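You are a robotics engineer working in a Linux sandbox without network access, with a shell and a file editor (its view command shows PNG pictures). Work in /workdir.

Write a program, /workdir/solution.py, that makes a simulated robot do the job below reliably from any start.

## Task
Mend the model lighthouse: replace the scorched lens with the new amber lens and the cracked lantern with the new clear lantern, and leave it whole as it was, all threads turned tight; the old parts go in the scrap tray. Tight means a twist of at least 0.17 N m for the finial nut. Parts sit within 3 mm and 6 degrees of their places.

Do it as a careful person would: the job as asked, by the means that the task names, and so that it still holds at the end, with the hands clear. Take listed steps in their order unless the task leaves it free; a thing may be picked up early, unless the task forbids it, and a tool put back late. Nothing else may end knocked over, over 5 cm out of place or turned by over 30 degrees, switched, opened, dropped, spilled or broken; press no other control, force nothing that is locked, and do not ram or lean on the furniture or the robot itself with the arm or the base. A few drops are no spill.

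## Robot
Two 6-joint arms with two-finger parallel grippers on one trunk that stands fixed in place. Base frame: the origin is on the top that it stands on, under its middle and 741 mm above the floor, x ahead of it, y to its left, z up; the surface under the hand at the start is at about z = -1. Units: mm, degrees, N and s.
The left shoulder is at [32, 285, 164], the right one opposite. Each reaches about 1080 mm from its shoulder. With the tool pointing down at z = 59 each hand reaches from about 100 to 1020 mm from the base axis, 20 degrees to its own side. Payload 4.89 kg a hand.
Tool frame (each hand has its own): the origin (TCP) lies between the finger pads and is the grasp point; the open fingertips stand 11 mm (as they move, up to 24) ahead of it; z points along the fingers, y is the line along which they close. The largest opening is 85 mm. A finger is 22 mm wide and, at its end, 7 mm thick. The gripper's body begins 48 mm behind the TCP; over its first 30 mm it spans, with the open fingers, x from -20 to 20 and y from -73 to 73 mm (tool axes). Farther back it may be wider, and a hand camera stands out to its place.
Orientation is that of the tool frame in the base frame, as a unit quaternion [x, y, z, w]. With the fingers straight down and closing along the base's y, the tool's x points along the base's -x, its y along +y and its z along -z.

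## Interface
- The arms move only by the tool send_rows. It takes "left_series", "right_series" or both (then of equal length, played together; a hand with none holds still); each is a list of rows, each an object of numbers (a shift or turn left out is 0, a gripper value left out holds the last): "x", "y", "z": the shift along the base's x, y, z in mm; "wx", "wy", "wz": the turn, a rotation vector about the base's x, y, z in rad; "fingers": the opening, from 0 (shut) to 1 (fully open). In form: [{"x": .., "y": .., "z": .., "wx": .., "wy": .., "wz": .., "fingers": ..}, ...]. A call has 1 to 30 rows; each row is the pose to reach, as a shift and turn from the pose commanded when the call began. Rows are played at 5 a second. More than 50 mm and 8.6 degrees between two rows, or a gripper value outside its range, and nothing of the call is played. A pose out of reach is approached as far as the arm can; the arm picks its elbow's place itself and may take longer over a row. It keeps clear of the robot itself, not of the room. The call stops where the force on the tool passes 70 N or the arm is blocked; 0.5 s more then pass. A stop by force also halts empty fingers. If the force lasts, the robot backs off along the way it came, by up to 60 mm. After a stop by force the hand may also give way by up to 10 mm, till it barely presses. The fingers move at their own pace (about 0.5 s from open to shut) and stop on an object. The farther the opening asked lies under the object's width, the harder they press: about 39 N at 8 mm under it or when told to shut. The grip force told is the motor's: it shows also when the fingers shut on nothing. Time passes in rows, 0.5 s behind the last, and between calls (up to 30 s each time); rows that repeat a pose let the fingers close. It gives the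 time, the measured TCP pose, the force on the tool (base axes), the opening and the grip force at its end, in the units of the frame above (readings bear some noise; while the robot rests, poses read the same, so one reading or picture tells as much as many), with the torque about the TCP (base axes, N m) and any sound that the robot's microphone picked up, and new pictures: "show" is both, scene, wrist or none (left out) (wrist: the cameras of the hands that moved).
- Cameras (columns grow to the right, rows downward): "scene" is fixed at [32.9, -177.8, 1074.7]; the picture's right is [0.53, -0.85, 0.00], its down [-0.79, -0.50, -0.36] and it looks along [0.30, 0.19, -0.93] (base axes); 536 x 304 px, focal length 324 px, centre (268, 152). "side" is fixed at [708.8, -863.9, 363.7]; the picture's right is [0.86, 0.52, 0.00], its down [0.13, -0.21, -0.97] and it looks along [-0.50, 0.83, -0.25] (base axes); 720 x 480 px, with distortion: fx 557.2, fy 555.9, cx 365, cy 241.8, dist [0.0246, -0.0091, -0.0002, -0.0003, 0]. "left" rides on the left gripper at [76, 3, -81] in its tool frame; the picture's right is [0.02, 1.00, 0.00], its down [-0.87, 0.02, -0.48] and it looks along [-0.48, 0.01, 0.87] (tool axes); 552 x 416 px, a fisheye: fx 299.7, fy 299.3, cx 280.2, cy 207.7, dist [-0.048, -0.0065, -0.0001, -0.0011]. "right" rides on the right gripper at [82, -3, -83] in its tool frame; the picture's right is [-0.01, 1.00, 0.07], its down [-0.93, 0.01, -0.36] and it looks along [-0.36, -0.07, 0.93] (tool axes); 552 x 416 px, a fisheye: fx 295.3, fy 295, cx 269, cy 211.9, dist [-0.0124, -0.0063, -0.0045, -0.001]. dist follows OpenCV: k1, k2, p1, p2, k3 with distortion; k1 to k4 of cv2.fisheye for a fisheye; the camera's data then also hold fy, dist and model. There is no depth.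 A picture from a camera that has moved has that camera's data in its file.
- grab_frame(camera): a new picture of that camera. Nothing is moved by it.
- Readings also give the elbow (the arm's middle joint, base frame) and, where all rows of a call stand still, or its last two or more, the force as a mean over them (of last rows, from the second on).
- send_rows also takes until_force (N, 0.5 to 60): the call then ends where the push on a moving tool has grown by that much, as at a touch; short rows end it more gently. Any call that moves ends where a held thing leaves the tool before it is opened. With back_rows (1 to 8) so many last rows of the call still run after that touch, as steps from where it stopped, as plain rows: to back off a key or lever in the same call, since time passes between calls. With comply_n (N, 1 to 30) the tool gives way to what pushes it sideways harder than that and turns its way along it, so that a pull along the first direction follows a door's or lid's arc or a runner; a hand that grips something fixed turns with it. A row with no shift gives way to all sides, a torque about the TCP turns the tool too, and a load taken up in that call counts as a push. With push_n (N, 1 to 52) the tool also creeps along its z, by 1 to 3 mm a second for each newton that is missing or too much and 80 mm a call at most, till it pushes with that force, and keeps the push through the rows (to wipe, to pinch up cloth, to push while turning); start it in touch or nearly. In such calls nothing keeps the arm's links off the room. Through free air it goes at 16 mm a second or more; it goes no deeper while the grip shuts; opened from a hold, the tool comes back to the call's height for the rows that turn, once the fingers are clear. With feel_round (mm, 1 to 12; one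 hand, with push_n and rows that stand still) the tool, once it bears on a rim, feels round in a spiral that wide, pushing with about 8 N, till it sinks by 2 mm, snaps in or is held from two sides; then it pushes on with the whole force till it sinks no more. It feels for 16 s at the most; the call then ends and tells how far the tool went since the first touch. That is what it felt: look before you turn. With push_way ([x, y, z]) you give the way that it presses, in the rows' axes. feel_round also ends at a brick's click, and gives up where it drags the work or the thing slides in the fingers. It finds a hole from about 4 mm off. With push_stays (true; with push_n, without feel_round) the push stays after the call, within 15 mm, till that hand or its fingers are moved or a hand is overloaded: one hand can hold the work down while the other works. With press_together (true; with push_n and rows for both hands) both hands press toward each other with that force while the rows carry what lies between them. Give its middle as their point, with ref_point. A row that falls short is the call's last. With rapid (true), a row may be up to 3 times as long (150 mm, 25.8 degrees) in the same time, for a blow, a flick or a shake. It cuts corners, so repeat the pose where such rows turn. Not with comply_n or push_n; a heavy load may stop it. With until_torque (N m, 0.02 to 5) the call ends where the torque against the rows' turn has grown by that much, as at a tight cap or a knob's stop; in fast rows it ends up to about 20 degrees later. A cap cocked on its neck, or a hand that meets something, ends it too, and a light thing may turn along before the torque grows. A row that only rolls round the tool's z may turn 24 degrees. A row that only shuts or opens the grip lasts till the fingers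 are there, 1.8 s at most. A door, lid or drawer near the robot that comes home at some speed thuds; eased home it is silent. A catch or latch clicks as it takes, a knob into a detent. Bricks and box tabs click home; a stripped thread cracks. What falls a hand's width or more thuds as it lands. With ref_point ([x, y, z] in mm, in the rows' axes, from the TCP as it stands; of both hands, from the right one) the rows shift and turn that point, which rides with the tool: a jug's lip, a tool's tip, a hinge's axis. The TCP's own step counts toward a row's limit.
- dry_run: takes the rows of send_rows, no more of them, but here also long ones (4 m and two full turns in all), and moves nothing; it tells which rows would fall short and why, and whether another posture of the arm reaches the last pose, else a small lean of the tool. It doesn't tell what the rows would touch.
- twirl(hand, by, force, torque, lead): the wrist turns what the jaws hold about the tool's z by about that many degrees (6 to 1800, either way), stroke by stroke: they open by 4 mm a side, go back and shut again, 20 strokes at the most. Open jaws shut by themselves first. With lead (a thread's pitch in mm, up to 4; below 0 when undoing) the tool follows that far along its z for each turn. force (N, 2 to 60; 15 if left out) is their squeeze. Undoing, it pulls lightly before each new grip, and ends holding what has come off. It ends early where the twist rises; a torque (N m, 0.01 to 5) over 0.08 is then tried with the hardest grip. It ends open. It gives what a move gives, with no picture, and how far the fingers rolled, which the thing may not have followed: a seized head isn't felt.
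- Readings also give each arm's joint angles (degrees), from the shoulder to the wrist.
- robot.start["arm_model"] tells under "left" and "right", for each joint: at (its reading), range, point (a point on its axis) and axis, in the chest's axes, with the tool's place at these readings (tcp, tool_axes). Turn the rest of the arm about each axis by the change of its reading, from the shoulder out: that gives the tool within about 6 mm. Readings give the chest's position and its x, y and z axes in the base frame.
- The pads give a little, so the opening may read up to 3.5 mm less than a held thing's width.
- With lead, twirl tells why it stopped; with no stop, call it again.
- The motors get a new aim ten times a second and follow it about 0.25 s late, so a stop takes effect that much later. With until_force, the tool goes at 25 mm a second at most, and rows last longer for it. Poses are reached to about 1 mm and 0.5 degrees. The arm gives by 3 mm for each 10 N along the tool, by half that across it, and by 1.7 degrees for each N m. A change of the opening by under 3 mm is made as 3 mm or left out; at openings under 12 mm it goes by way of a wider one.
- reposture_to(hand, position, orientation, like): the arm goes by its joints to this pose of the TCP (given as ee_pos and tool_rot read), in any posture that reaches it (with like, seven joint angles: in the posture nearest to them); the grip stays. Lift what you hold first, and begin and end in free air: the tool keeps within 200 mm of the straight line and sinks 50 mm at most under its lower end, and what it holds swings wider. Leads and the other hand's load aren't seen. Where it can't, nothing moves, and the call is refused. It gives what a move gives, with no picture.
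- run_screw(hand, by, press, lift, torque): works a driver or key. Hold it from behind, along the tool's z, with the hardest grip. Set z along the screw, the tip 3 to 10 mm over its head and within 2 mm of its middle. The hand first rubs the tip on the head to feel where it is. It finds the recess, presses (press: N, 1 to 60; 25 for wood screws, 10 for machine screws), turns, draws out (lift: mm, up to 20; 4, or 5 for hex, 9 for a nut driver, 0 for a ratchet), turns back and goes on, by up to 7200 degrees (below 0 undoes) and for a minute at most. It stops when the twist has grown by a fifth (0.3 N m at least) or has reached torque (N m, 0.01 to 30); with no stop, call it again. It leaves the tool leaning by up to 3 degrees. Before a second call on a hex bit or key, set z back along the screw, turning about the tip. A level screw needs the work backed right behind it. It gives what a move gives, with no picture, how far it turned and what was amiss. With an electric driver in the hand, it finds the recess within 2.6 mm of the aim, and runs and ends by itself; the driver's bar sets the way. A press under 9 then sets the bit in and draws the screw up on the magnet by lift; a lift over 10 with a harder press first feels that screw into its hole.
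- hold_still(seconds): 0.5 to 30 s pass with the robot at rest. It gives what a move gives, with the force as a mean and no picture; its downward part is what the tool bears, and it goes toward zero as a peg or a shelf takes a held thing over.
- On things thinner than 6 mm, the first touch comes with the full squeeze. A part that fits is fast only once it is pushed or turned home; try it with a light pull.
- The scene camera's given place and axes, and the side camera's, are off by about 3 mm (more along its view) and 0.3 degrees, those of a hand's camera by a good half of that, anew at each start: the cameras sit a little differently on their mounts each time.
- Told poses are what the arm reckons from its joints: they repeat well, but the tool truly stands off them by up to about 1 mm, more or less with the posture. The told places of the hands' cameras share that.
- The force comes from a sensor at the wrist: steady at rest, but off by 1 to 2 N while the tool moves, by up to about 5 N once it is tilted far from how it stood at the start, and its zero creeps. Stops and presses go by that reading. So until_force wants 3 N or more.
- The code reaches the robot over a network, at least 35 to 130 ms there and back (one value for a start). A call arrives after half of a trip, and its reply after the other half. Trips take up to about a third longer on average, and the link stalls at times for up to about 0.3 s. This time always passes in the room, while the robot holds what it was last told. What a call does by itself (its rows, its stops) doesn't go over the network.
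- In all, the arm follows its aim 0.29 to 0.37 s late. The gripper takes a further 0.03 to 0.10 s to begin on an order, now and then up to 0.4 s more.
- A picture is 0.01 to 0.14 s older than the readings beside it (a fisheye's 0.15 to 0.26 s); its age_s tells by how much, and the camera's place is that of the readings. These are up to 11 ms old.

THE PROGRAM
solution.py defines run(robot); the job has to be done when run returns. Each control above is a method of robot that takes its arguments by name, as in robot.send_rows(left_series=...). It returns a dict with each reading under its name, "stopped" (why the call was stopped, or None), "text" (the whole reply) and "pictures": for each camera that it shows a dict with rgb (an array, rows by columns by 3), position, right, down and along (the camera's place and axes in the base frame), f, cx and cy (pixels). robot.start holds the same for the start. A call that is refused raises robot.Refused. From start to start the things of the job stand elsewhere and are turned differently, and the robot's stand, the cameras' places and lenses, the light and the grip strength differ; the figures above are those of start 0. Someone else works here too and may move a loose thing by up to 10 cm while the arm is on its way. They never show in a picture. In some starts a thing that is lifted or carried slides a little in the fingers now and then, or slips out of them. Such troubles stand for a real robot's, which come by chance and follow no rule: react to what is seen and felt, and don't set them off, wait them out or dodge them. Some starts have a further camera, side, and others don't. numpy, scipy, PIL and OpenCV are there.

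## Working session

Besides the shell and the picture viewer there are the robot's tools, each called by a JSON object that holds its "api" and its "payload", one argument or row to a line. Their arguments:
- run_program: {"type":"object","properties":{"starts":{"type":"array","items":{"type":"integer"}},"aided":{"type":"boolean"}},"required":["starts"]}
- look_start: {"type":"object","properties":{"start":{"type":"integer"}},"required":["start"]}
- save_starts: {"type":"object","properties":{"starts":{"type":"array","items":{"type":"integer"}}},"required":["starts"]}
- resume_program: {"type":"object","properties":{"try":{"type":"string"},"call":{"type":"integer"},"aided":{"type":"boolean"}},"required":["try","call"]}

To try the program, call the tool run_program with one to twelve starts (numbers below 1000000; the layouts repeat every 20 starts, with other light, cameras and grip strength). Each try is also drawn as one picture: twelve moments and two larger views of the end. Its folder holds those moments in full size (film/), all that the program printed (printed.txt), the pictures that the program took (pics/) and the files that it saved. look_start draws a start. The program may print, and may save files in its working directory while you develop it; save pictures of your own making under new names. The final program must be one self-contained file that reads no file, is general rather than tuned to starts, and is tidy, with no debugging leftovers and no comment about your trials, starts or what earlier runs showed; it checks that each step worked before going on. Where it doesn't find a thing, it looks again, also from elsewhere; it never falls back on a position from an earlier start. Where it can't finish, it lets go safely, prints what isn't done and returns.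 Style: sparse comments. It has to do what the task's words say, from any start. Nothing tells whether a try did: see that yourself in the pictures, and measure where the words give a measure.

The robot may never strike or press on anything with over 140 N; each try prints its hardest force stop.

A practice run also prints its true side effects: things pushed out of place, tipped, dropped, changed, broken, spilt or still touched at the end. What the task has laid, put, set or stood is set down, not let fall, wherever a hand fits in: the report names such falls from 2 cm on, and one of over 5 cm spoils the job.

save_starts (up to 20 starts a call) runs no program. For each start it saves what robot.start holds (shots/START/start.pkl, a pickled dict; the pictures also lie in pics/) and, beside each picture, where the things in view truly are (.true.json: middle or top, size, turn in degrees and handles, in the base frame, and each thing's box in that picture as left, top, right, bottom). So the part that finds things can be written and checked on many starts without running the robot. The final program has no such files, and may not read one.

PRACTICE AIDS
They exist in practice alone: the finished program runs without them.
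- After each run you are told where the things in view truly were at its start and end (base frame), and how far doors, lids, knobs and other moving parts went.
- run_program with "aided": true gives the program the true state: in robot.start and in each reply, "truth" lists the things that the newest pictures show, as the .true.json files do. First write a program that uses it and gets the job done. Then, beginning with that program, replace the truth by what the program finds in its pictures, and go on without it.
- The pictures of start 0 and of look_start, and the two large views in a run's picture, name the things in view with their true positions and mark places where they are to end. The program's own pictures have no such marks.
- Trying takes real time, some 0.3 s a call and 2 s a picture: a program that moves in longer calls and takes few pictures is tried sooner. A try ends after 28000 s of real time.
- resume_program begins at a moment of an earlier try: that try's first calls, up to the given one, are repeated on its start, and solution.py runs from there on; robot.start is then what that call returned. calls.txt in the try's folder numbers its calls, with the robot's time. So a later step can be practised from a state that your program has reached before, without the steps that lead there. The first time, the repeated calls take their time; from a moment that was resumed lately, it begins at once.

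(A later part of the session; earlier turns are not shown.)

```bash
cd /workdir && cat src/a_head.py src/e_arm.py src/i_job.py
```

```text
"""Mends the model lighthouse: swaps its lens and lantern and tightens the finial nut."""
from dataclasses import dataclass, replace
from functools import cached_property
from itertools import islice

import cv2
import numpy as np
from scipy import ndimage
from scipy.spatial.transform import Rotation

UP = np.array([0.0, 0.0, 1.0])
LEVEL = Rotation.identity()
TOOL_DOWN = Rotation.from_quat([0, 1, 0, 0])
CELL = 4.0
CELLS = np.mgrid[40:720:CELL, -640:640:CELL, 0:1].transpose(1, 2, 3, 0)[:, :, 0]


def unit(v):
    return v / (np.linalg.norm(v, axis=-1, keepdims=True) + 1e-9)


def turn(axis, degrees):
    return Rotation.from_rotvec(np.radians(degrees) * np.asarray(axis, float))


def leaning(heading, tilt):
    return turn(UP, heading) * turn([0, 1, 0], tilt)


def pointing(yaw, pitch=0.0):
    """The tool pointing down, turned by yaw and leaned by pitch toward its camera."""
    return leaning(yaw, -pitch) * TOOL_DOWN


def at_height(point, z):
    return np.array([point[0], point[1], z], float)


def apart(a, b):
    return np.linalg.norm(np.asarray(a)[..., :2] - np.asarray(b)[..., :2], axis=-1)


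def ramp(x, low, high):
    return np.clip((x - low) / (high - low), 0, 1)


def wrapped(angle, period=360):
    return (angle + period / 2) % period - period / 2


def tip_reach(opening):
    """How far the fingertips stand ahead of the TCP."""
    return np.sqrt(57.15 ** 2 - (opening / 2 - 5.5) ** 2) - 32.65


class Trouble(Exception):
    """A step did not work."""


@dataclass(frozen=True, eq=False)
class Pose:
    """A pose of the hand with the width between its fingers, and how much speaks against it."""

    tcp: np.ndarray
    yaw: float
    pitch: float
    width: float
    cost: float = 0.0

    @property
    def rotation(self):
        return pointing(self.yaw, self.pitch)


class Arm:
    WRIST_RANGE, NEAREST = 168, 272

    def __init__(self, robot, name):
        self.robot, self.name, self.reading = robot, name, robot.start
        self.side = 1 if name == "left" else -1
        self.base = np.add(robot.start["chest position"], robot.start["arm_model"][name]["point"][0])
        self.mount = np.zeros(6)
        self.ground = None
        self.calibrated = self.resting = False

    def read(self, what):
        return np.array(self.reading[f"{self.name}_{what}"], float)

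    @property
    def tcp(self):
        return self.read("ee_pos")

    @property
    def rotation(self):
        return Rotation.from_quat(self.read("tool_rot"))

    @property
    def opening(self):
        return float(self.read("width"))

    @property
    def squeeze(self):
        return float(self.read("grip_force"))

    @property
    def push(self):
        return self.read("ft_force")[2]

    @property
    def twist(self):
        return self.read("torque")[2]

    @property
    def angles(self):
        """Yaw (unwrapped by the joints), pitch and roll of the tool."""
        joints = self.read("joint angles")
        rough = self.side * (joints[6] - joints[0])
        yaw, roll, pitch = (self.rotation * TOOL_DOWN.inv()).as_euler("ZXY", degrees=True)
        return np.array([rough + wrapped(yaw - rough), -pitch, roll])

    @property
    def yaw(self):
        return self.angles[0]

    def middle_yaw(self, point):
        """The yaw at a point with the last joint in the middle of its range."""
        x, y = (point - self.base)[:2]
        return np.degrees(np.arctan2(y, x) + self.side * np.arcsin(min(134 / np.hypot(x, y), 1)))

    def nearest_yaw(self, point, yaw, spare=0):
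        middle, span = self.middle_yaw(point), self.WRIST_RANGE - spare
        return np.clip(yaw, middle - span, middle + span)

    def yaws(self, point, step=10, through=None):
        middle = self.middle_yaw(point)
        yaws = (middle if through is None else through) + np.arange(-720, 720, step)
        return yaws[np.abs(yaws - middle) < self.WRIST_RANGE - 2]

    def wrist(self, pose):
        """Points along the wrist and the end of the forearm."""
        along = pose.rotation.apply(UP)
        third = pose.tcp - 242 * along
        out, left, _ = turn(UP, self.middle_yaw(third)).as_matrix().T
        second = third - 100 * unit(np.cross(along, left))
        first = second + 127 * self.side * left
        return np.array([third + 120 * along, third + 60 * along, third, (third + second) / 2, second,
                         (second + first) / 2, first, first - 90 * out + 60 * UP])

    def rows(self, poses, opening=None):
        rows, last = [], np.zeros(3)
        for position, rotation in poses:
            spin = (rotation * self.rotation.inv()).as_rotvec()
            last = spin - 2 * np.pi * unit(spin) if spin @ last < -1 else spin
            row = dict(zip(("x", "y", "z", "wx", "wy", "wz"), np.r_[position - self.tcp, last].tolist()))
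            rows.append(row if opening is None else dict(row, fingers=min(opening / 85, 1)))
        return {f"{self.name}_series": rows}

    def send(self, poses, opening=None, **stops):
        self.reading = self.robot.send_rows(**self.rows(poses, opening), **stops)
        self.resting = False
        return bool(self.reading["stopped"])

    def rest(self):
        """Lets the arm come to rest, so that its readings and pictures agree."""
        if not self.resting:
            self.reading, self.resting = self.robot.hold_still(seconds=0.5), True

    def reaches(self, poses):
        return "would fall short" not in self.robot.dry_run(**self.rows(poses))["text"]

    def glide(self, position, yaw=None, pitch=0.0, opening=None, step=40, slack=8, **stops):
        """Goes straight to a pose; tells whether something stopped it."""
        goal = np.array([self.yaw if yaw is None else yaw, pitch, 0])
        count = int(max(np.linalg.norm(position - self.tcp) / step, np.linalg.norm(goal - self.angles) / 8)) + 1
        for left in range(count, 0, -30):
            start, angles, poses = self.tcp, self.angles, []
            for share in np.arange(1, min(left, 30) + 1) / left:
                a = angles + share * (goal - angles)
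                rotation = Rotation.from_euler("ZXY", [a[0], a[2], -a[1]], degrees=True) * TOOL_DOWN
                poses.append((start + share * (position - start), rotation))
            if self.send(poses, opening, **stops) or np.linalg.norm(self.tcp - poses[-1][0]) > slack:
                return True
        return False

    def go(self, position, yaw=None, pitch=0.0, opening=None, step=40, slack=8):
        if self.glide(np.asarray(position, float), yaw, pitch, opening, step, slack):
            raise Trouble(f"the {self.name} arm did not get to {np.round(position)}")

    def shift(self, by, step=20, **stops):
        """Moves without turning; tells whether something stopped it."""
        count = min(int(np.linalg.norm(by) / step) + 1, 30)
        return self.send([(self.tcp + by * (k + 1) / count, self.rotation) for k in range(count)], **stops)

    def settle(self, position, rotation, tolerance=0.5):
        """Takes out what is left of the error across the level."""
        self.rest()
        for gain in (1.0, 0.8, 0.6, 0.5):
            miss = (rotation * self.rotation.inv()).as_rotvec()
            if apart(position, self.tcp) < tolerance and np.degrees(np.linalg.norm(miss[:2])) < 0.4:
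                break
            shift = at_height(position - self.tcp, 0)
            self.send([(self.tcp + gain * shift, Rotation.from_rotvec(gain * at_height(miss, 0)) * self.rotation)])

    def roll(self, degrees, rise=0.0, step=23, **stops):
        """Turns about the tool's axis, clockwise from above if positive."""
        count = min(int(abs(degrees) / step) + 1, 30)
        shares = np.arange(1, count + 1) / count
        return self.send([(self.tcp + s * rise * UP, self.rotation * turn(UP, s * degrees)) for s in shares], **stops)

    def fingers(self, opening):
        self.send([(self.tcp, self.rotation)], opening)
        return self.opening

    def let_go(self, spare=12):
        """Opens the fingers; where the pads cling and draw the tool down, shuts them and tries again."""
        width = self.opening
        for _ in range(8):
            z = self.tcp[2]
            self.fingers(width + spare)
            if self.tcp[2] > z - 1.2:
                return
            self.fingers(width - 3)
        raise Trouble("the fingers do not come free")

    def touch_down(self, depth):
        """Sinks gently by up to depth; tells whether it met something."""
        return self.shift(-depth * UP, step=2.0, until_force=4)

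    def press(self, force):
        """Bears down on what it holds until the wrist reads this force."""
        for _ in range(4):
            if abs(self.push - force) < 1.5:
                break
            self.shift(UP * np.clip(0.4 * (self.push - force), -9, 9), step=3.0)

    def look(self, held=0.0):
        self.rest()
        picture = self.robot.grab_frame(camera=self.name)["pictures"][self.name]
        view = View(picture, (self.tcp, self.rotation, self.opening, held), self.mount, self.ground)
        self.ground = view.ground
        return view

    def retire(self):
        self.go(at_height(self.tcp, max(self.tcp[2], 350)))
        self.go([380, 240 * self.side, 500], 0)
        self.go([20, 240 * self.side, 520], -60 * self.side)

    def come_out(self):
        self.go([380, 240 * self.side, 500], 0)


class Job(Handler):
    THREAD_PITCH = 1.0
    SNUG, TIGHT, WELL_TIGHT, AIM = 0.07, 0.19, 0.23, 0.27
    DRAG_PER_NEWTON = 0.001

    def __init__(self, robot):
        super().__init__(robot)
        self.mishaps = (Trouble, robot.Refused)
        self.steadying = None

    def steady_tower(self):
        return False

    def leave_tower(self):
        pass

    def see_nut(self):
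        """Brings the open hand over the tower; gives the view and how far the nut stands over its seat."""
        bench = self.bench
        view = self.find_tower(60, opening=bench.width(bench.nut) + 16)
        seated = bench.seated(bench.nut)
        body = best(fit(seated.moved(z * UP), [view], (0.03, 0.03, 2, 0, 0, 0))[0] for z in (0, 3, 6))
        if body.match < 0.42:
            bench.stack.remove(bench.nut)
            bench.nut.body = None
            raise Trouble("the nut is not on the rod")
        return view, max(body.foot[2] - seated.foot[2], 0)

    def nut_grip_point(self, rise):
        return self.grip_point(self.bench.nut, self.bench.seated(self.bench.nut).foot + np.clip(rise, 0, 7) * UP)

    def reach_for_nut(self):
        view, rise = self.see_nut()
        self.lower_round(self.bench.nut, self.nut_grip_point(rise))
        if not self.spot_tower([view, self.look()], 3):
            raise Trouble("the lighthouse has moved")
        return rise

    def grip_nut(self, rise, way):
        """Takes the nut anew, with the wrist wound back for a stroke one way (1 tightens); gives push and twist."""
        arm, nut = self.arm, self.bench.nut
        self.held = None
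        if arm.squeeze > 8:
            arm.let_go()
        tcp = self.nut_grip_point(rise)
        if abs(arm.angles[1]) > 1 or apart(arm.tcp, tcp) > 3:
            arm.go(tcp)
        arm.roll(self.stroke_left(-way), rise=tcp[2] - arm.tcp[2])
        arm.settle(tcp, pointing(arm.yaw), 0.6)
        unloaded = arm.push, arm.twist
        self.shut_on(nut, self.bench.width(nut))
        return unloaded

    def stroke_left(self, way):
        return self.arm.yaw - self.arm.middle_yaw(self.arm.tcp) + way * Arm.WRIST_RANGE

    def spin(self, way, slack):
        """Runs the nut along its thread for one stroke; gives how far it should have risen and whether it bound."""
        arm, begun = self.arm, self.arm.yaw
        bound = arm.roll(self.stroke_left(way), step=12 if way > 0 else 18, push_n=10, until_torque=self.SNUG)
        return (arm.yaw - begun) / 360 * self.THREAD_PITCH, bound or way * (arm.twist - slack) > self.SNUG

    def wrench(self, way, unloaded, slack, enough):
        """Turns the nut in small steps, bearing down so that the tower stays put; gives the twists felt."""
        arm, twists = self.arm, []
        push = 3 if self.steadying else np.clip(0.5 * arm.squeeze, 16, 30)
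        arm.press(unloaded + push)
        for _ in range(12):
            arm.roll(way * (3 if twists and twists[-1] > 0.2 else 5))
            twists.append(way * (arm.twist - slack) - self.DRAG_PER_NEWTON * push)
            slipping = len(twists) > 4 and way * (twists[-1] - twists[-5]) < 0.03
            if enough(twists) or slipping and not self.steadying:
                break
        arm.press(unloaded + 3)
        return twists

    def loosen(self, rise):
        for _ in range(2):
            twists = self.wrench(-1, *self.grip_nut(rise, -1), lambda t: len(t) > 2 and max(t[-2:]) < 0.05)
            if twists[-1] < 0.06 or not self.steady_tower():
                break
        self.leave_tower()

    def tighten(self, rise):
        """Gives the greatest twist that the nut took."""
        twist = 0.0
        for _ in range(2):
            twist = max(twist, *self.wrench(1, *self.grip_nut(rise, 1), lambda t: t[-1] > self.AIM))
            if not self.SNUG < twist < self.WELL_TIGHT:
                break
            self.steady_tower()
        self.leave_tower()
        return twist

    def comes_free(self, unloaded):
        """Tries the nut with a light pull."""
        self.arm.press(unloaded)
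        start = self.arm.tcp[2]
        for _ in range(8):
            if self.arm.push < unloaded - 1.5:
                return False
            if self.arm.tcp[2] > start + 3:
                return True
            self.arm.shift(1.0 * UP)
        return False

    def unscrew(self):
        arm, nut = self.arm, self.bench.nut
        rise = self.reach_for_nut()
        self.loosen(rise)
        for _ in range(14):
            unloaded, slack = self.grip_nut(rise, -1)
            risen, bound = self.spin(-1, slack)
            rise += risen
            if bound and rise < 2:
                break
            if rise > 5 and self.comes_free(unloaded):
                body = Body(NUT, arm.tcp - self.grip_point(nut, 0), self.bench.gallery.scale)
                self.lift_off(nut, fit(body, [arm.look()], (0.1, 0.1, 2, 0, 0, 0.5))[0])
                return
        raise Trouble("the nut does not come off")

    def screw_on(self):
        bench = self.bench
        rise = (self.load.foot - bench.seated(bench.nut).foot)[2] if self.held else self.reach_for_nut()
        for _ in range(14):
            risen, bound = self.spin(1, self.grip_nut(rise, 1)[1])
            rise += risen
            twist = self.tighten(rise) if bound else 0.0
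            if twist > self.SNUG:
                break
        if twist < self.TIGHT:
            raise Trouble("the nut does not get tight")

    def take(self, part):
        """Gets a part into the hand: upright, unless it is scrap."""
        bench = self.bench
        if self.held is part:
            return
        if part in bench.stack:
            return self.unscrew() if part is bench.nut else self.take_off(part)
        for _ in range(7):
            if self.pick_up(part) or bench.is_scrap(part):
                return
            self.set_aside()
        raise Trouble(f"the {part.name} will not stand upright")

    def reaches_scrap(self, arm):
        return apart(arm.base, self.bench.scrap.centre) > Arm.NEAREST - 5

    def park(self, part):
        self.employ(self.reaches_scrap)
        self.take(part)
        self.set_aside()

    def discard(self, part):
        bench = self.bench
        self.employ(self.reaches_scrap)
        self.take(part)
        self.travel(at_height(bench.scrap.centre, bench.table + 240))
        if not bench.spot_scrap_tray([self.look()]) and not bench.spot_scrap_tray(list(islice(self.lookouts(), 3))):
            raise Trouble("the scrap tray is not to be seen")
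        self.set_down(bench.scrap_spots(part, self.arm))

    def install(self, part):
        bench = self.bench
        self.take(part)
        self.put_on_rod(bench.lens.seat if part is bench.lantern else GALLERY.height, part.seat + 2.8)
        self.release()
        bench.stack.append(part)
        self.arm.shift(UP * (bench.gallery.point(GALLERY.height + 40) - self.arm.tcp)[2])
        if not self.recognise(part, bench.seated(part), [self.look()], 3):
            raise Trouble(f"the {part.name} does not sit in its place")

    def fasten(self, nut):
        if nut not in self.bench.stack:
            self.take(nut)
            self.put_on_rod(GALLERY.height, GALLERY.height - 3)
            self.bench.stack.append(nut)
        self.screw_on()
        self.withdraw()
        if self.see_nut()[1] > 2.5:
            self.park(nut)
            raise Trouble("the nut is stuck above its seat")

    def check_scrap(self, part):
        bench = self.bench
        views = list(islice(self.lookouts(), 3))
        bench.spot_scrap_tray(views)
        if not part.body or best(slide(part.body, [view], 12) for view in views).match < 0.3:
            self.find(part)
        if bench.scrap.margin(part.body.middle) < 10:
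            self.discard(part)

    def withdraw(self):
        """Lifts the hand clear, with nothing in it but a part that it carries."""
        arm = self.arm
        self.leave_tower()
        arm.rest()
        if self.held and not self.holding():
            self.held.body = self.held = None
        if not self.held and arm.squeeze > 8:
            arm.let_go(16 if arm.opening > 10 else 40)
        if arm.tcp[2] < 245:
            arm.shift(UP * (250 - arm.tcp[2]), step=10)

    def recover(self):
        """Empties the hand after a mishap and sees whether a lost part has dropped onto the rod."""
        bench, part = self.bench, self.held
        self.withdraw()
        if self.held:
            self.set_aside()
        elif part and apart(self.arm.tcp, bench.gallery.foot) < 100:
            self.travel(bench.gallery.point(GALLERY.height + 60), opening=bench.width(part) + 16)
            views = [self.look()]
            seen = [self.recognise(part, bench.seated(part).moved(z * UP), views, 4) for z in (0, 6)]
            if any(body and body.match > 0.55 for body in seen):
                bench.stack.append(part)

    def attempt(self, step, *parts, tries=6):
        """Does a step, anew after each mishap; gives the last mishap if it never worked."""
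        mishap = None
        for _ in range(tries):
            try:
                if mishap:
                    self.recover()
                return step(*parts)
            except self.mishaps as error:
                mishap = error
        return mishap

    def steps(self):
        bench = self.bench
        return [("find the lighthouse and the trays", self.survey),
                ("take off the finial nut", self.park, bench.nut),
                ("take off the roof", self.park, bench.roof),
                ("put the cracked lantern in the scrap tray", self.discard, bench.old_lantern),
                ("put the scorched lens in the scrap tray", self.discard, bench.old_lens),
                ("fit the amber lens", self.install, bench.lens),
                ("fit the clear lantern", self.install, bench.lantern),
                ("put the roof back", self.install, bench.roof),
                ("screw the finial nut tight", self.fasten, bench.nut),
                ("check that the cracked lantern is in the tray", self.check_scrap, bench.old_lantern),
                ("check that the scorched lens is in the tray", self.check_scrap, bench.old_lens)]


def run(robot):
    job = Job(robot)
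    steps = job.steps()
    for index, (_, *step) in enumerate(steps):
        mishap = job.attempt(*step)
        if mishap:
            job.attempt(job.recover, tries=3)
            print(f"Stopped: {mishap}. Not done: {'; '.join(name for name, *_ in steps[index:])}.")
            return
    print("The lighthouse is mended.")
```

```bash
cd /workdir && cat src/g_finder.py src/h_handler.py
```

```text
class Finder:
    """Gets about the table and finds things on it."""

    LOOKOUTS = [(310, -220, 0), (310, 0, 0), (310, 220, 0), (420, 150, 50), (300, 0, 120), (420, -150, -50)]

    def __init__(self, robot):
        self.arms = [Arm(robot, "right"), Arm(robot, "left")]
        self.bench = Bench()
        self.held = None

    @property
    def other_arm(self):
        return self.arms[self.arm is self.arms[0]]

    def look(self):
        return self.arm.look(self.held.shape.radius if self.held else 0.0)

    def travel(self, position, yaw=None, pitch=0.0, opening=None):
        """Goes to a pose, over the top of whatever stands in between."""
        arm, bench = self.arm, self.bench
        yaw = arm.nearest_yaw(position, arm.yaw if yaw is None else yaw)
        if apart(position, arm.tcp) > 30 or abs(yaw - arm.yaw) > 20:
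            path = np.linspace(arm.tcp, position, 30)
            clear = 110 if apart(path, bench.gallery.foot).min() > 160 and min(pitch, arm.angles[1]) > -15 else 240
            clear = max(clear, np.interp(bench.from_clutter(path).min(), [40, 70, 110, 130], [330, 240, 240, 0]))
            z = max(bench.table + clear, position[2])
            slack = max(8, z - bench.table - 235)
            if arm.tcp[2] < z - 5:
                arm.go(at_height(arm.tcp, z), pitch=arm.angles[1], slack=slack)
            arm.go(at_height(position, z), yaw, pitch, opening, slack=slack)
            if z < position[2] + 1:
                return
        arm.go(position, yaw, pitch, opening)

    def handiest(self, poses, part):
        """The least crowded of the poses that the arm can come down to."""
        arm, bench = self.arm, self.bench
        poses = [pose for pose in poses if abs(pose.pitch) < 20 or bench.clears(arm.wrist(pose))]
        poses.sort(key=lambda pose: pose.cost + bench.crowding(pose, part) + abs(pose.yaw - arm.yaw) / 60)
        for pose in poses[:60]:
            angles = np.linspace([arm.nearest_yaw(pose.tcp, arm.yaw), 0], [pose.yaw, pose.pitch], 4)
            above = [(at_height(pose.tcp, 250), pointing(*a)) for a in angles]
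            if arm.reaches(above + [(pose.tcp - 3 * UP, pose.rotation)]):
                return pose
        raise Trouble(f"there is no room for the hand with the {part.name}")

    def employ(self, able):
        """Brings an arm to work for which able holds, if need be the other one."""
        if not able(self.arm) and not self.held:
            self.arm.retire()
            self.arm = self.other_arm
            self.arm.come_out()
            self.arm.go([310, 0, 450], 0)
            self.look()
        if not self.arm.calibrated:
            self.calibrate()

    def lookouts(self):
        for x, y, yaw in self.LOOKOUTS:
            if self.arm.tcp[2] < 330:
                self.arm.go(at_height(self.arm.tcp, 340), slack=60)
            self.arm.go([x, -y * self.arm.side, 450], -yaw * self.arm.side, slack=60)
            yield self.look()

    def survey(self):
        self.other_arm.retire()
        bench, views = self.bench, []
        for view in self.lookouts():
            views.append(view)
            if len(views) >= 3 and bench.chart(views[-3:]):
                break
        else:
            raise Trouble("the lighthouse or the scrap tray is not to be seen")
        for part in (bench.lens, bench.lantern) if bench.spares else ():
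            part.body = slide(Body(part.shape, bench.floor(bench.spares.centre), bench.gallery.scale), views[-3:], 95)

    def spot_tower(self, views, reach):
        tower = slide(self.bench.tower, views[-1:], reach)
        if tower.match > 0.22:
            tower = fit(tower, views, (3, 3, 0.2 if self.arm.calibrated else 3, 0, 0, 0))[0]
            if tower.match > 0.42:
                self.bench.tower = tower
                return True
        return False

    def find_tower(self, height, back=0.0, opening=None):
        """Brings the tool over the tower, this far above its rod and behind it, and gives the view from there."""
        arm, bench = self.arm, self.bench
        for _ in range(4):
            top = bench.gallery.point(GALLERY.height)
            yaw = arm.nearest_yaw(top, arm.yaw, spare=15)
            self.travel(top + pointing(yaw).apply([-back, 0, -height]), yaw, opening=opening)
            view = self.look()
            if self.spot_tower([view], 14):
                if apart(bench.gallery.foot, top) < 10:
                    return view
                continue
            arm.go(at_height(arm.tcp, bench.table + 380))
            if not self.spot_tower([self.look()], 130):
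                any(self.spot_tower([view], 200) for view in self.lookouts())
        raise Trouble("the lighthouse is not to be seen")

    def calibrate(self):
        """Learns how the camera sits on the hand by looking at the tower from all round."""
        arm, bench = self.arm, self.bench
        views = [self.find_tower(100, opening=85)]
        top = bench.gallery.point(GALLERY.height + 20)
        yaw = arm.yaw
        for back, rise, pitch in ((45, 35, 0), (0, 10, -22), (0, 10, 22)):
            position = top + pointing(yaw).apply([-back, 0, -rise])
            if arm.reaches([(position, pointing(yaw, pitch))]):
                arm.go(position, yaw, pitch)
                views.append(self.look())
        arm.go(top, yaw)
        for offset in (120, 30, -60, -150):
            arm.roll(arm.yaw - arm.middle_yaw(top) - offset)
            views.append(self.look())
        arm.go(top + 80 * UP)
        views.append(self.look())
        tower, change = fit(bench.tower, views, (5, 5, 5, 0, 0, 3), (2, 2, 2, 0.2, 0.2, 0.2),
                            reaches=(12, 9, 6, 4, 3, 2, 1.5, 1.5))
        if tower.match < 0.42:
            raise Trouble("the views of the lighthouse do not agree")
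        bench.tower = tower
        arm.mount, arm.calibrated = arm.mount + change, True

    def recognise(self, part, guess, views, reach):
        body = slide(guess, views[-1:], reach)
        if body.match < 0.2:
            return None
        body = self.bench.refit(body, views)
        return body if body.match > 0.42 and coloured(body, part.cue, views[-1]) else None

    def guesses(self, part):
        """Where a part may be: where it was last, then wherever it seems to show from farther off."""
        tried = []
        if part.body:
            yield part.body
        lookouts = self.lookouts()
        for _ in range(2):
            seen = [body for view in islice(lookouts, 3) for body in self.bench.sightings(part, view)]
            seen.sort(key=lambda body: -body.match - sum(b.match for b in seen if apart(b.middle, body.middle) < 14))
            enough = len(tried) + 3
            for body in seen:
                if len(tried) < enough and all(apart(body.middle, place) > 15 for place in tried):
                    tried.append(body.middle)
                    yield body

    def find(self, part):
        """Brings the open hand over a loose part and gives the view from there."""
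        bench, width = self.bench, self.bench.width(part)
        for guess in self.guesses(part):
            place = bench.floor(guess.middle)
            self.employ(lambda arm: apart(arm.base, place) > Arm.NEAREST)
            tcp = place + (part.grip + tip_reach(width)) * UP
            pose = self.handiest([Pose(tcp, yaw, 0, width) for yaw in self.arm.yaws(tcp)], part)
            self.travel(tcp + (90 if apart(place, bench.gallery.foot) > 90 else 150) * UP, pose.yaw, opening=width + 16)
            view = self.look()
            body = bench.likeliest(part, place, view)
            if body.match > (0.47 if body.tilt < 1 else 0.58) and coloured(body, part.cue, view):
                part.body = body
                return view
        part.body = None
        raise Trouble(f"the {part.name} is not to be found")


class Handler(Finder):
    """Takes, carries and sets down the parts."""

    PECKS = [(0, 0), (0, 0), (1, 0), (-1, 0), (0, 1), (0, -1), (2, 0), (-2, 0)]

    def __init__(self, robot):
        super().__init__(robot)
        self.in_hand = self.held_width = None

    @property
    def load(self):
        """The held part as it is in the room."""
        return self.in_hand.moved(self.arm.tcp, self.arm.rotation)

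    @load.setter
    def load(self, body):
        self.in_hand = body.moved(-self.arm.tcp).moved(0, self.arm.rotation.inv())

    def holding(self):
        return abs(self.arm.opening - self.held_width + 0.7) < 2.8 and self.arm.squeeze > 8

    def shut_on(self, part, width):
        self.held_width = width
        self.arm.fingers(0 if part is self.bench.nut else width - 4.5)
        if not self.holding():
            self.arm.fingers(width + 16)
            raise Trouble(f"the fingers missed the {part.name}")

    def note_load(self, part, body):
        self.held = part
        x, y, z = turn(UP, -self.arm.yaw).apply(body.axis)
        if abs(y) < 0.7:
            body = replace(body, rotation=leaning(self.arm.yaw, np.degrees(np.arctan2(x, z))))
        self.load = fit(body, [self.arm.look()], (1, 1, 0.05, 0.1, 0.3, 1))[0]

    def check_load(self):
        """Looks whether the held part has slid in the fingers."""
        views, before = [self.arm.look()], self.load
        if not self.holding():
            raise Trouble(f"the {self.held.name} has slipped out")
        now = fit(before, views, (0.5, 0.5, 0.03, 0.1, 0.3, 0), reaches=(2, 1.5, 1.5))[0]
        if now.match < 0.85 * min(before.match, 0.85) or apart(now.middle, before.middle) > 0.7:
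            now = fit(before, views, (2, 2, 2, 0.3, 4, 0))[0]
            if now.match < 0.8 * before.match:
                guesses = [slide(before.changed(np.array([0, 0, -drop, 0, lean, 0])), views, 6)
                           for drop in (0, 3, 6, 10) for lean in (0, -9, 9, -18, 18)]
                guesses.sort(key=lambda body: -body.match)
                now = best([now] + [fit(guess, views, (3, 3, 3, 0.3, 8, 0))[0] for guess in guesses[:5]])
        self.load = now

    def laying(self, part, axis):
        """For a part with this axis in the tool frame: how far from upright it can be laid, and by which pitch."""
        if abs(axis[1]) > 0.7:
            return 90, 0.0
        lean = np.degrees(np.arctan2(-axis[0], -axis[2]))
        ways = [(rest, wrapped(lean - sign * rest, 180 if part.reversible else 360))
                for rest in part.rests for sign in (1, -1)]
        ways = [way for way in ways if -64 < way[1] < 34]
        return min(ways, key=lambda way: (0 if self.bench.is_scrap(part) else way[0], abs(way[1])))

    def grip_point(self, part, foot):
        return foot + (part.grip + tip_reach(self.bench.width(part))) * UP

    def grasps(self, part, body):
        arm, width = self.arm, self.bench.width(part)
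        if 10 < body.tilt < 170:
            ways = [(yaw, width) for yaw in arm.yaws(body.middle, 180, body.heading)]
        else:
            ways = [(yaw, width) for yaw in arm.yaws(body.middle, 10, arm.yaw)]
        if abs(body.tilt - 90) < 12:
            ways += [(yaw, part.shape.height * body.scale) for yaw in arm.yaws(body.middle, 180, body.heading + 90)]
        for yaw, across in ways:
            for pitch in (0, 30, -30, -60):
                rest, _ = self.laying(part, pointing(yaw, pitch).inv().apply(body.axis))
                cost = abs(pitch) / 4 + 4 * (across != width) + (0 if self.bench.is_scrap(part) else rest / 4)
                yield self.aimed(Pose(body.middle, yaw, pitch, across, cost), part, body)

    def aimed(self, pose, part, body):
        """The pose shifted so that its pads take the part."""
        if body.tilt < 10 and not pose.pitch:
            return replace(pose, tcp=self.grip_point(part, body.point(part.waist) - part.waist * UP))
        tips = body.point(part.waist) + pose.rotation.apply([2.5, 0, min(0.4 * part.shape.radius, 7)])
        tips[2] = max(tips[2], body.bottom + 1.5 + 11 * abs(np.sin(np.radians(pose.pitch))))
        return replace(pose, tcp=tips - pose.rotation.apply(UP) * tip_reach(pose.width))

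    def lower_round(self, part, tcp, pitch=0.0):
        """Lowers the open fingers round a part."""
        arm = self.arm
        arm.settle(tcp, pointing(arm.yaw, pitch), 1.0)
        if arm.shift(UP * (tcp[2] - arm.tcp[2]), step=4, until_force=5):
            arm.shift(1.5 * UP)
            if arm.tcp[2] > tcp[2] + 4:
                raise Trouble(f"the fingers met something beside the {part.name}")

    def pick_up(self, part):
        """Picks up a loose part as it lies; tells whether it stands upright in a plumb hand."""
        views = [self.find(part)]
        arm = self.arm
        pose = self.handiest(self.grasps(part, part.body), part)
        above = 2 * (part.body.middle[2] - part.body.bottom) - part.grip + 8
        if pose.pitch or abs(pose.yaw - arm.yaw) > 15:
            self.travel(pose.tcp + 130 * UP, pose.yaw, pose.pitch)
        guard = {"until_force": 6, "step": 5} if self.bench.crowding(pose, part) > 14 else {}
        if arm.glide(pose.tcp + above * UP, pose.yaw, pose.pitch, pose.width + 14, **guard):
            raise Trouble(f"the hand met something over the {part.name}")
        for lowered in (False, True):
            views.append(self.look())
            part.body = self.recognise(part, part.body, views, 5)
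            if not part.body:
                raise Trouble(f"the {part.name} has moved")
            if not lowered:
                self.lower_round(part, self.aimed(pose, part, part.body).tcp, pose.pitch)
        self.shut_on(part, pose.width)
        self.note_load(part, part.body)
        arm.go(arm.tcp + 40 * UP, pitch=pose.pitch, step=15)
        return part.body.tilt < 10 and not pose.pitch

    def take_off(self, part):
        arm, bench = self.arm, self.bench
        views = [self.find_tower(40, opening=bench.width(part) + 16)]
        body = self.recognise(part, bench.seated(part), views, 2)
        if not body:
            raise Trouble(f"the {part.name} is not on the tower")
        arm.go(self.grip_point(part, body.foot) + (part.shape.height - part.grip + 5) * UP)
        self.lower_round(part, self.grip_point(part, body.foot))
        body = self.recognise(part, body, views + [self.look()], 2)
        if not body:
            raise Trouble("the lighthouse has moved")
        arm.settle(body.foot, pointing(arm.yaw), 0.6)
        self.shut_on(part, bench.width(part))
        self.lift_off(part, body)

    def lift_off(self, part, body):
        arm, bench = self.arm, self.bench
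        self.note_load(part, body)
        start = arm.tcp
        if arm.shift(UP * (bench.gallery.point(GALLERY.height + 10) - body.foot)[2], step=5, until_force=9):
            if self.holding():
                arm.touch_down(arm.tcp[2] - start[2])
                self.release()
            self.held = None
            raise Trouble(f"the {part.name} did not come off the rod")
        bench.stack.remove(part)

    def release(self):
        """Lets the held part go and sees that it stays behind."""
        arm, body = self.arm, self.load
        for _ in range(5):
            arm.let_go()
            arm.shift(5 * UP)
            views = [arm.look()]
            seen = best(fit(body.moved(z * UP), views, (0.03, 0.03, 3, 0, 0, 0))[0] for z in (0, 7))
            if seen.match < 0.5 or seen.foot[2] < body.foot[2] + 4:
                break
            arm.shift(-5 * UP)
            arm.fingers(self.held_width - 3)
        else:
            arm.fingers(self.held_width + 25)
        self.held.body, self.held = replace(body, scale=self.bench.gallery.scale), None

    def tcp_to_lay(self, place, yaw, pitch):
        body = self.in_hand.moved(0, pointing(yaw, pitch))
        return place - at_height(body.middle, body.bottom)

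    def set_down(self, places):
        """Sets the held part down on the handiest of the places, as upright as the hand can."""
        part, arm = self.held, self.arm
        _, pitch = self.laying(part, self.in_hand.axis)
        poses = {Pose(self.tcp_to_lay(place, yaw, pitch), yaw, pitch, self.held_width, 2 * rank): place
                 for rank, place in enumerate(places) for yaw in arm.yaws(place, 15)}
        pose = self.handiest(poses, part)
        place, yaw = poses[pose], pose.yaw
        self.travel(pose.tcp + 50 * UP, yaw, pitch)
        self.check_load()
        _, pitch = self.laying(part, self.in_hand.axis)
        if (arm.glide(self.tcp_to_lay(place + 8 * UP, yaw, pitch), yaw, pitch, step=5, until_force=5)
                or not arm.touch_down(20) or self.load.bottom > place[2] + 7 or not self.holding()):
            self.bench.bad_spots.append(place)
            raise Trouble(f"the {part.name} did not come to stand")
        self.release()
        arm.shift(45 * UP)

    def set_aside(self):
        self.set_down(self.bench.free_spots(self.arms, self.bench.gallery.foot, self.held))

    def upright_at(self, foot, yaw):
        """The TCP and pitch that stand the held part upright at a place."""
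        x, _, z = self.in_hand.axis
        pitch = np.degrees(np.arctan2(-x, -z))
        pitch = pitch if abs(pitch) > 1.5 else 0.0
        return foot - pointing(yaw, pitch).apply(self.in_hand.foot), pitch

    def peck(self, yaw, offset, high, low):
        """Lowers the held part on the tower's axis between two heights; gives the height where it touched."""
        arm, gallery = self.arm, self.bench.gallery
        self.check_load()
        foot = at_height(gallery.foot, min(self.load.foot[2], gallery.point(high)[2]))
        tcp, pitch = self.upright_at(foot + pointing(yaw).apply([*offset, 0]), yaw)
        if abs(pitch - arm.angles[1]) > 1 or arm.tcp[2] > tcp[2] + 2:
            arm.glide(tcp, yaw, pitch, step=4, until_force=4)
        arm.settle(tcp, pointing(yaw, pitch))
        if not arm.touch_down(self.load.foot[2] - gallery.point(low)[2]) or not self.holding():
            raise Trouble(f"the {self.held.name} did not meet the tower")
        return gallery.to_own(self.load.foot)[2]

    def put_on_rod(self, entry, deep_enough):
        """Lowers the held part over the rod, through its tight entry, until it rests deep enough."""
        part, arm, bench = self.held, self.arm, self.bench
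        view = self.find_tower(self.in_hand.foot[2] + 25, back=45)
        yaw = arm.yaw
        self.check_load()
        tcp, pitch = self.upright_at(bench.gallery.point(GALLERY.height + 14), yaw)
        arm.go(tcp, yaw, pitch)
        if part is not bench.roof and not self.spot_tower([view, self.look()], 3):
            raise Trouble("the lighthouse has moved")
        # A touch beside the hole tells how far the part really is from the camera.
        error = bench.gallery.scale * (self.peck(yaw, (0, 3.5), entry + 6, entry - 10) - entry)
        view = arm.look()
        ray = self.load.middle - view.camera()[0]
        self.load = fit(self.load.moved(-error * ray / ray[2]), [view], (1, 1, 0.03, 0.1, 0.3, 1))[0]
        for offset in self.PECKS if abs(error) < 6 else ():
            arm.shift(2.5 * UP)
            if self.peck(yaw, offset, entry + 4, part.seat - 7) < deep_enough:
                return
        raise Trouble(f"the {part.name} did not go onto the tower")
```

```bash
cd /workdir && cat src/b_vision.py src/c_shapes.py src/d_cues.py
```

```text
class View:
    """A hand camera's picture, with the hand as it stood and the error of the camera's mount."""

    def __init__(self, picture, hand, mount, ground=None):
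        self.rgb = np.ascontiguousarray(picture["rgb"], np.uint8)
        u, _, vt = np.linalg.svd(np.array([picture[k] for k in ("right", "down", "along")], float))
        self.told_axes = u @ vt
        self.told_position = np.array(picture["position"], float)
        self.focal = np.array([picture["f"], picture.get("fy", picture["f"])], float)
        self.centre = np.array([picture["cx"], picture["cy"]], float) - 0.5
        self.fisheye = picture.get("model") == "fisheye"
        dist = list(picture.get("dist", [0, 0]))
        self.dist = np.array([1] + (dist if self.fisheye else dist[:2]), float)[::-1]
        self.hand, self.mount = hand, mount
        self.size = np.array(self.rgb.shape[1::-1])
        r, g, b = cv2.split(cv2.GaussianBlur(self.rgb.astype(np.float32), (0, 0), 0.7))
        self.tones = cv2.merge([(r + g + b) / 3, 0.7 * (r - g), 0.5 * ((r + g) / 2 - b)])
        tint = cv2.merge([np.log((r + 12) / (g + 12)), np.log((b + 12) / (g + 12))])
        if ground is None:
            colours, seen = self.from_above(tint, 0)
            ground = np.median(colours[seen & (apart(CELLS, [330, 0]) < 280)], axis=0)
        self.ground = ground
        self.redder, self.bluer = cv2.split(tint - ground)

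    @cached_property
    def grain(self):
        """Each pixel's edge direction as a doubled angle, up to 1 long where the edge is clear."""
        x, y = (cv2.Sobel(self.tones, -1, *way, scale=0.25) for way in ((1, 0), (0, 1)))
        xx, yy, xy = ((a * b).sum(-1) for a, b in ((x, x), (y, y), (x, y)))
        strength = np.sqrt(xx + yy) + 1e-3
        return cv2.merge([xx - yy, 2 * xy]) / (strength * (strength + 12))[..., None]

    def pixel_size(self, point):
        return np.linalg.norm(self.told_position - point) / self.focal[0]

    def camera(self, change=0.0):
        mount = self.mount + change
        axes = Rotation.from_rotvec(mount[3:], degrees=True).as_matrix() @ self.told_axes
        return self.told_position + mount[:3] @ self.told_axes, axes

    def project(self, points, change=0.0):
        position, axes = self.camera(change)
        q = (points - position) @ axes.T
        radius = np.hypot(q[..., 0], q[..., 1]) + 1e-9
        angle = np.arctan2(radius, q[..., 2])
        angle = np.minimum(angle, 1.4) if self.fisheye else np.tan(np.minimum(angle, 1.0))
        spread = angle * np.polyval(self.dist, angle ** 2) / radius
        return q[..., :2] * spread[..., None] * self.focal + self.centre

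    def on_plane(self, pixel, z):
        position, axes = self.camera()
        offset = (np.asarray(pixel, float) - self.centre) / self.focal
        angle = seen = np.linalg.norm(offset)
        for _ in range(8):
            angle = min(seen / np.polyval(self.dist, angle ** 2), 1.4)
        angle = angle if self.fisheye else np.arctan(angle)
        ray = np.append(unit(offset) * np.sin(angle), np.cos(angle)) @ axes
        return position + ray * (z - position[2]) / min(ray[2], -0.01)

    def shows(self, pixels, margin=3):
        inside = ((pixels > margin) & (pixels < self.size - 1 - margin)).all(-1)
        if self.fisheye:
            inside &= np.linalg.norm((pixels - self.centre) / self.focal, axis=-1) < 0.98
        return inside

    def sample(self, image, pixels):
        flat = np.asarray(pixels, np.float32).reshape(-1, pixels.shape[-2], 2)
        values = [cv2.remap(image, block, None, cv2.INTER_LINEAR, borderMode=cv2.BORDER_REPLICATE)
                  for block in np.array_split(flat, len(flat) // 30000 + 1)]
        return np.vstack(values).reshape(pixels.shape[:-1] + image.shape[2:])

    def from_above(self, image, z):
        """The image laid onto the cells of the table at a height, and which of them are in sight."""
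        points = CELLS + z * UP
        pixels = self.project(points)
        return self.sample(image, pixels), self.shows(pixels) & ~self.behind_hand(points)

    def behind_hand(self, points):
        hidden = np.zeros(points.shape[:-1], bool)
        tcp, rotation, opening, held = self.hand
        eye = (self.camera()[0] - tcp) @ rotation.as_matrix()
        rays = (points - tcp) @ rotation.as_matrix() - eye + 1e-9
        half, tip = opening / 2 - 0.7, tip_reach(opening)
        pad = np.array([[-12, half, -60], [12, half + 15, tip + 1]])
        linkage = np.array([[-20, half + 3, -90], [20, max(half + 35, 66), tip - 30]])
        load = [np.array([[-held, -held, -2], [held, held, tip + 12]])] if held else []
        for box in [pad, linkage, pad * [1, -1, 1], linkage * [1, -1, 1]] + load:
            a, b = (box[0] - eye) / rays, (box[1] - eye) / rays
            hidden |= np.minimum(a, b).max(-1).clip(0) < np.maximum(a, b).min(-1).clip(None, 1)
        return hidden


class Shape:
    """Round bodies about one axis, each given by its (radius, height) section."""

    GRID = 4

    def __init__(self, sections, rings=(), smooth=()):
        self.sections = [np.array(s, float) for s in sections]
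        self.rims = np.array([c for s in sections for c in s if c[0] and c not in smooth] + list(rings), float)
        self.radius, self.height = np.vstack(self.sections).max(0)
        solid = np.zeros((int(self.height + 3) * self.GRID, int(self.radius + 3) * self.GRID), np.uint8)
        for section in self.sections:
            cv2.fillPoly(solid, [np.round((section + [0, 1]) * self.GRID).astype(np.int32)], 1)
        self.solid = cv2.erode(solid, np.ones((3, 3), np.uint8)) > 0

    def carrying(self, other, z):
        both = Shape([s.tolist() for s in self.sections] + [(s + [0, z]).tolist() for s in other.sections])
        both.rims = np.vstack([self.rims, other.rims + [0, z]])
        return both

    def hides(self, points, eye, length=70):
        steps = np.arange(0.8, length, 1.2)[:, None]
        path = points[:, None] + unit(eye - points)[:, None] * steps
        column = np.round(np.hypot(path[..., 0], path[..., 1]) * self.GRID).astype(int)
        row = np.round((path[..., 2] + 1) * self.GRID).astype(int)
        rows, columns = self.solid.shape
        return self.solid[row.clip(0, rows - 1), column.clip(0, columns - 1)].any(1)

    def edges(self, eye, spacing):
        """Points and directions of the rims and outlines that are seen from eye."""
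        points, ways = [], []
        for r, z in self.rims:
            a = np.linspace(0, 2 * np.pi, 2 * int(np.pi * r / spacing) + 4, endpoint=False)
            points.append(np.c_[r * np.cos(a), r * np.sin(a), z + 0 * a])
            ways.append(np.c_[-np.sin(a), np.cos(a), 0 * a])
        bearing, distance = np.arctan2(eye[1], eye[0]), np.hypot(eye[0], eye[1]) + 1e-6
        for section in self.sections:
            for (r0, z0), (r1, z1) in zip(section, section[1:]):
                if z1 - z0 < 1:
                    continue
                grazing = (r0 + (r1 - r0) / (z1 - z0) * (eye[2] - z0)) / distance
                if abs(grazing) >= 1:
                    continue
                count = int(np.hypot(r1 - r0, z1 - z0) / spacing) + 1
                for a in bearing + np.arccos(grazing) * np.array([-1, 1]):
                    low, high = (np.array([r * np.cos(a), r * np.sin(a), z]) for r, z in ((r0, z0), (r1, z1)))
                    points.append(low + np.outer((np.arange(count) + 0.5) / count, high - low))
                    ways.append(np.tile(unit(high - low), (count, 1)))
        points, ways = np.vstack(points), np.vstack(ways)
        seen = ~self.hides(points, eye)
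        return points[seen], ways[seen]


@dataclass(frozen=True, eq=False)
class Body:
    """A shape in the room; match is the share of its edges that the pictures showed."""

    shape: Shape
    foot: np.ndarray
    scale: float
    rotation: Rotation = LEVEL
    match: float = 0.0

    @property
    def axis(self):
        return self.rotation.apply(UP)

    @property
    def tilt(self):
        return np.degrees(np.arccos(np.clip(self.axis[2], -1, 1)))

    @property
    def heading(self):
        return np.degrees(np.arctan2(self.axis[1], self.axis[0]))

    @property
    def middle(self):
        return self.point(self.shape.height / 2)

    @property
    def bottom(self):
        r, z = np.vstack(self.shape.sections).T
        return self.foot[2] + self.scale * (z * self.axis[2] - r * np.hypot(*self.axis[:2])).min()

    def point(self, z):
        return self.foot + self.axis * z * self.scale

    def resting_on(self, place):
        return replace(self, foot=self.foot + place - at_height(self.middle, self.bottom))

    def moved(self, shift, rotation=LEVEL):
        return replace(self, foot=shift + rotation.apply(self.foot), rotation=rotation * self.rotation)

    def to_room(self, points):
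        return self.foot + self.scale * points @ self.rotation.as_matrix().T

    def to_own(self, points):
        return (points - self.foot) @ self.rotation.as_matrix() / self.scale

    def changed(self, change):
        """Shifted (3 values), leaned about its middle (2, degrees) and scaled (1, percent)."""
        rotation = self.rotation * Rotation.from_rotvec([change[3], change[4], 0], degrees=True)
        scale = self.scale * (1 + change[5] / 100)
        foot = self.middle + change[:3] - rotation.apply(UP) * scale * self.shape.height / 2
        return replace(self, foot=foot, scale=scale, rotation=rotation)

    def outline(self, view, spacing=3.0):
        """Its edges in the view: own points, their pixels, their normals, and the share in sight."""
        eye = view.camera()[0]
        points, ways = self.shape.edges(self.to_own(eye), spacing * view.pixel_size(self.middle))
        pixels = view.project(self.to_room(points))
        along = unit(view.project(self.to_room(points + 0.1 * ways)) - pixels)
        seen = view.shows(pixels) & ~view.behind_hand(self.to_room(points))
        return points[seen], pixels[seen], along[seen, ::-1] * [1, -1], seen.mean()


def best(bodies):
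    return max(bodies, key=lambda body: body.match)


def nearest_edges(view, pixels, normals, reach):
    """Offset and strength of the likeliest edge along each normal."""
    steps = np.arange(-reach - 1, reach + 1.01, 0.5)
    tones = view.sample(view.tones, pixels[:, None] + normals[:, None] * steps[:, None])
    slope = np.linalg.norm(tones[:, 2:] - tones[:, :-2], axis=-1)
    before, here, after = slope[:, :-2], slope[:, 1:-1], slope[:, 2:]
    steps = steps[2:-2]
    merit = (here >= before) * (here > after) * np.sqrt(here) * np.exp(-(steps / reach) ** 2)
    peak = np.arange(len(pixels)), merit.argmax(1)
    bend = np.minimum(before[peak] - 2 * here[peak] + after[peak], -1e-3)
    offset = steps[peak[1]] + np.clip(0.25 * (before[peak] - after[peak]) / bend, -0.5, 0.5)
    return offset, here[peak] * (merit[peak] > 0)


def fit(body, views, freedom, mount_freedom=(0,) * 6, reaches=(4, 3, 2, 1.5, 1.5)):
    """Draws a body onto its edges in the views; each freedom is the spread allowed to one value.

    Gives the body and the change of the camera's mount that goes with it."""
    spread = np.r_[freedom, mount_freedom].astype(float)
    free = np.flatnonzero(spread)
    change, match = np.zeros(12), 0.0
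    for reach in reaches:
        slopes, misses, strengths = [], [], []
        nudged = [change + 0.01 * np.eye(12)[k] for k in free]
        current, others = body.changed(change), [body.changed(c) for c in nudged]
        for view in views:
            points, _, normals, _ = current.outline(view)
            if len(points) < 8:
                continue
            pixels = view.project(current.to_room(points), change[6:])
            offset, strength = nearest_edges(view, pixels, normals, reach)
            moved = np.array([view.project(b.to_room(points), c[6:]) for b, c in zip(others, nudged)])
            slopes.append(((moved - pixels) * normals).sum(-1).T / 0.01)
            misses.append(offset)
            strengths.append(strength)
        if not slopes:
            return replace(body, match=0.0), np.zeros(6)
        slope, miss = np.vstack(slopes), np.concatenate(misses)
        trust = np.clip((np.concatenate(strengths) - 2) / 5, 0, 1)
        prior, step = np.diag(spread[free] ** -2.0), np.zeros(len(free))
        for _ in range(4):
            weight = 0.5 * trust / (1 + ((miss - slope @ step) / (0.35 * reach)) ** 2) ** 2
            step = np.linalg.solve(slope.T * weight @ slope + prior, slope.T * weight @ miss - prior @ change[free])
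        change[free] += step
        match = float(np.mean(trust * (np.abs(miss - slope @ step) < 0.8)))
    return replace(body.changed(change), match=match), change[6:]


def slide(body, views, reach):
    """Shifts a body over the level, by up to reach, to where its edges agree best with the views."""
    outlines = [(view, *body.outline(view, 3.5)) for view in views]
    outlines = [o for o in outlines if len(o[1]) >= 8 and o[4] > 0.3]
    if not outlines:
        return replace(body, match=0.0)
    step = 1.5 * min(view.pixel_size(body.middle) for view, *_ in outlines)
    shifts = np.mgrid[-reach:reach:step, -reach:reach:step, 0:1].reshape(3, -1).T
    shifts = shifts[apart(shifts, [0, 0]) <= reach]
    merit = 0
    for view, points, _, normals, _ in outlines:
        few = slice(None, None, len(points) // 150 + 1)
        grain = view.sample(view.grain, view.project(body.to_room(points[few]) + shifts[:, None]))
        x, y = normals[few].T
        merit += (grain * np.c_[x * x - y * y, 2 * x * y]).sum(-1).mean(1) / len(outlines)
    return replace(body, foot=body.foot + shifts[merit.argmax()], match=float(merit.max()))


def tube(inner, outer, low, high):
    return [(inner, low), (outer, low), (outer, high), (inner, high)]


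ROOF = Shape([[(3.1, 0), (27.4, 0), (27.4, 8.4), (7.0, 20.5), (3.1, 20.5)]], smooth=[(7.0, 20.5)])
NUT = Shape([[(0, 0), (6.5, 0), (6.5, 5.8), (12.55, 5.8), (12.55, 15.4), (5, 20), (1.95, 24.5), (0, 24.5)]],
            smooth=[(5, 20)])
LENS = Shape([[(3.05, 0), (10.9, 0), (12.3, 9), (12.3, 16.6), (10.9, 25.6), (3.05, 25.6)]],
             smooth=[(12.3, 9), (12.3, 16.6)])
OLD_LANTERN = Shape([tube(20.4, 23.55, 0, 37)])
LANTERN = Shape([tube(20.4, 23.55, 0, 2.8), tube(20.4, 23.55, 34.2, 37)])
GALLERY = Shape([[(0, 0), (35.6, 0), (35.6, 3), (19.7, 3), (19.7, 8.5), (18.8, 10.3), (2.7, 10.3), (2.7, 72),
                  (1.95, 73.3), (0, 73.3)]], rings=[(34.1, 13.1)], smooth=[(2.7, 72)])


# Cues: how much each pixel looks like a thing, with colours taken against the table's.
def red(view):
    return ramp(view.redder, 0.55, 0.75) * ramp(view.bluer, -0.6, -0.4)


def warm(view):
    return ramp(view.redder - view.bluer, 0.3, 0.5)


def yellow(view):
    return warm(view) * ramp(view.redder, 0.75, 0.6) * ramp(view.bluer, 0, -0.15)


def brown(view):
    return warm(view) * ramp(view.redder, 0.45, 0.6)


def grey(view):
    return ramp(view.redder, 0.07, 0.13) * ramp(view.redder, 0.45, 0.35) * ramp(view.bluer, -0.02, 0.04)


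def teal(view):
    return ramp(view.bluer - view.redder, 0.12, 0.2) * ramp(view.redder, 0, -0.06) * ramp(view.bluer, 0, 0.05)


def wiry(view):
    lines = cv2.morphologyEx(np.log(view.tones[..., 0] + 12), cv2.MORPH_BLACKHAT, np.ones((5, 5), np.uint8))
    return cv2.dilate(ramp(lines, 0.04, 0.12), np.ones((5, 5), np.uint8))


def bare(view):
    light = np.log(view.tones[..., 0] + 12)
    rough = cv2.blur(np.abs(light - cv2.GaussianBlur(light, (0, 0), 2)), (3, 3))
    return ramp(np.abs(view.redder), 0.16, 0.12) * ramp(np.abs(view.bluer), 0.22, 0.18) * ramp(rough, 0.035, 0.02)


def coloured(body, cue, view):
    """Whether a body shows its colour in the view."""
    if cue is wiry:
        return True
    _, pixels, _, _ = body.outline(view)
    return view.sample(cue(view), 0.85 * pixels + 0.15 * view.project(body.middle)).mean() > 0.3


def blend(views, cue, z):
    """A cue over the table's cells, as a mean over the views, and where it was seen."""
    values, seen = map(np.array, zip(*(view.from_above(cue(view), z) for view in views)))
    return ((values * seen).sum(0) / np.maximum(seen.sum(0), 1)).astype(np.float32), seen.any(0)


def spots(views, cue, radius, z, count=8):
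    """Places at a height where a cue stands out as a blob, each with its contrast."""
    values, _ = blend(views, cue, z)
    inner, outer = (ndimage.gaussian_filter(values, k * radius / CELL) for k in (0.55, 1.5))
    contrast = inner - 1.3 * outer
    peaks = (contrast == ndimage.maximum_filter(contrast, int(2 * radius / CELL))) & (contrast > 0.08)
    return sorted(zip(CELLS[peaks] + z * UP, contrast[peaks]), key=lambda spot: -spot[1])[:count]


@dataclass(frozen=True, eq=False)
class Tray:
    centre: np.ndarray
    heading: float
    HALF = np.array([90.0, 68.0])

    def spot(self, along, across=0.0):
        return self.centre + turn(UP, self.heading).apply([along, across, 0])

    def margin(self, points):
        """How far points lie inside its rim."""
        own = (points - self.centre) @ turn(UP, self.heading).as_matrix()
        return (self.HALF - np.abs(own[..., :2])).min(-1)


def find_tray(views, cue, rim, near=None):
    values, seen = blend(views, cue, rim)
    votes = ((2 * values - 1) * seen).astype(np.float32)
    window = CELLS[:71, :71] - CELLS[35, 35]
    record, tray = 0.5, None
    for heading in range(0, 180, 6):
        margin = Tray(np.zeros(3), heading).margin(window)
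        inside, around = ramp(margin, -4, 10), ramp(margin, 4, -10) * (margin > -28)
        merit = cv2.filter2D(votes, -1, 0.6 * inside / inside.sum() - 0.4 * around / around.sum(),
                             borderType=cv2.BORDER_CONSTANT)
        if near is not None:
            merit *= apart(CELLS, near) < 140
        if merit.max() > record:
            record, tray = merit.max(), Tray(CELLS.reshape(-1, 3)[merit.argmax()], heading)
    return tray
```

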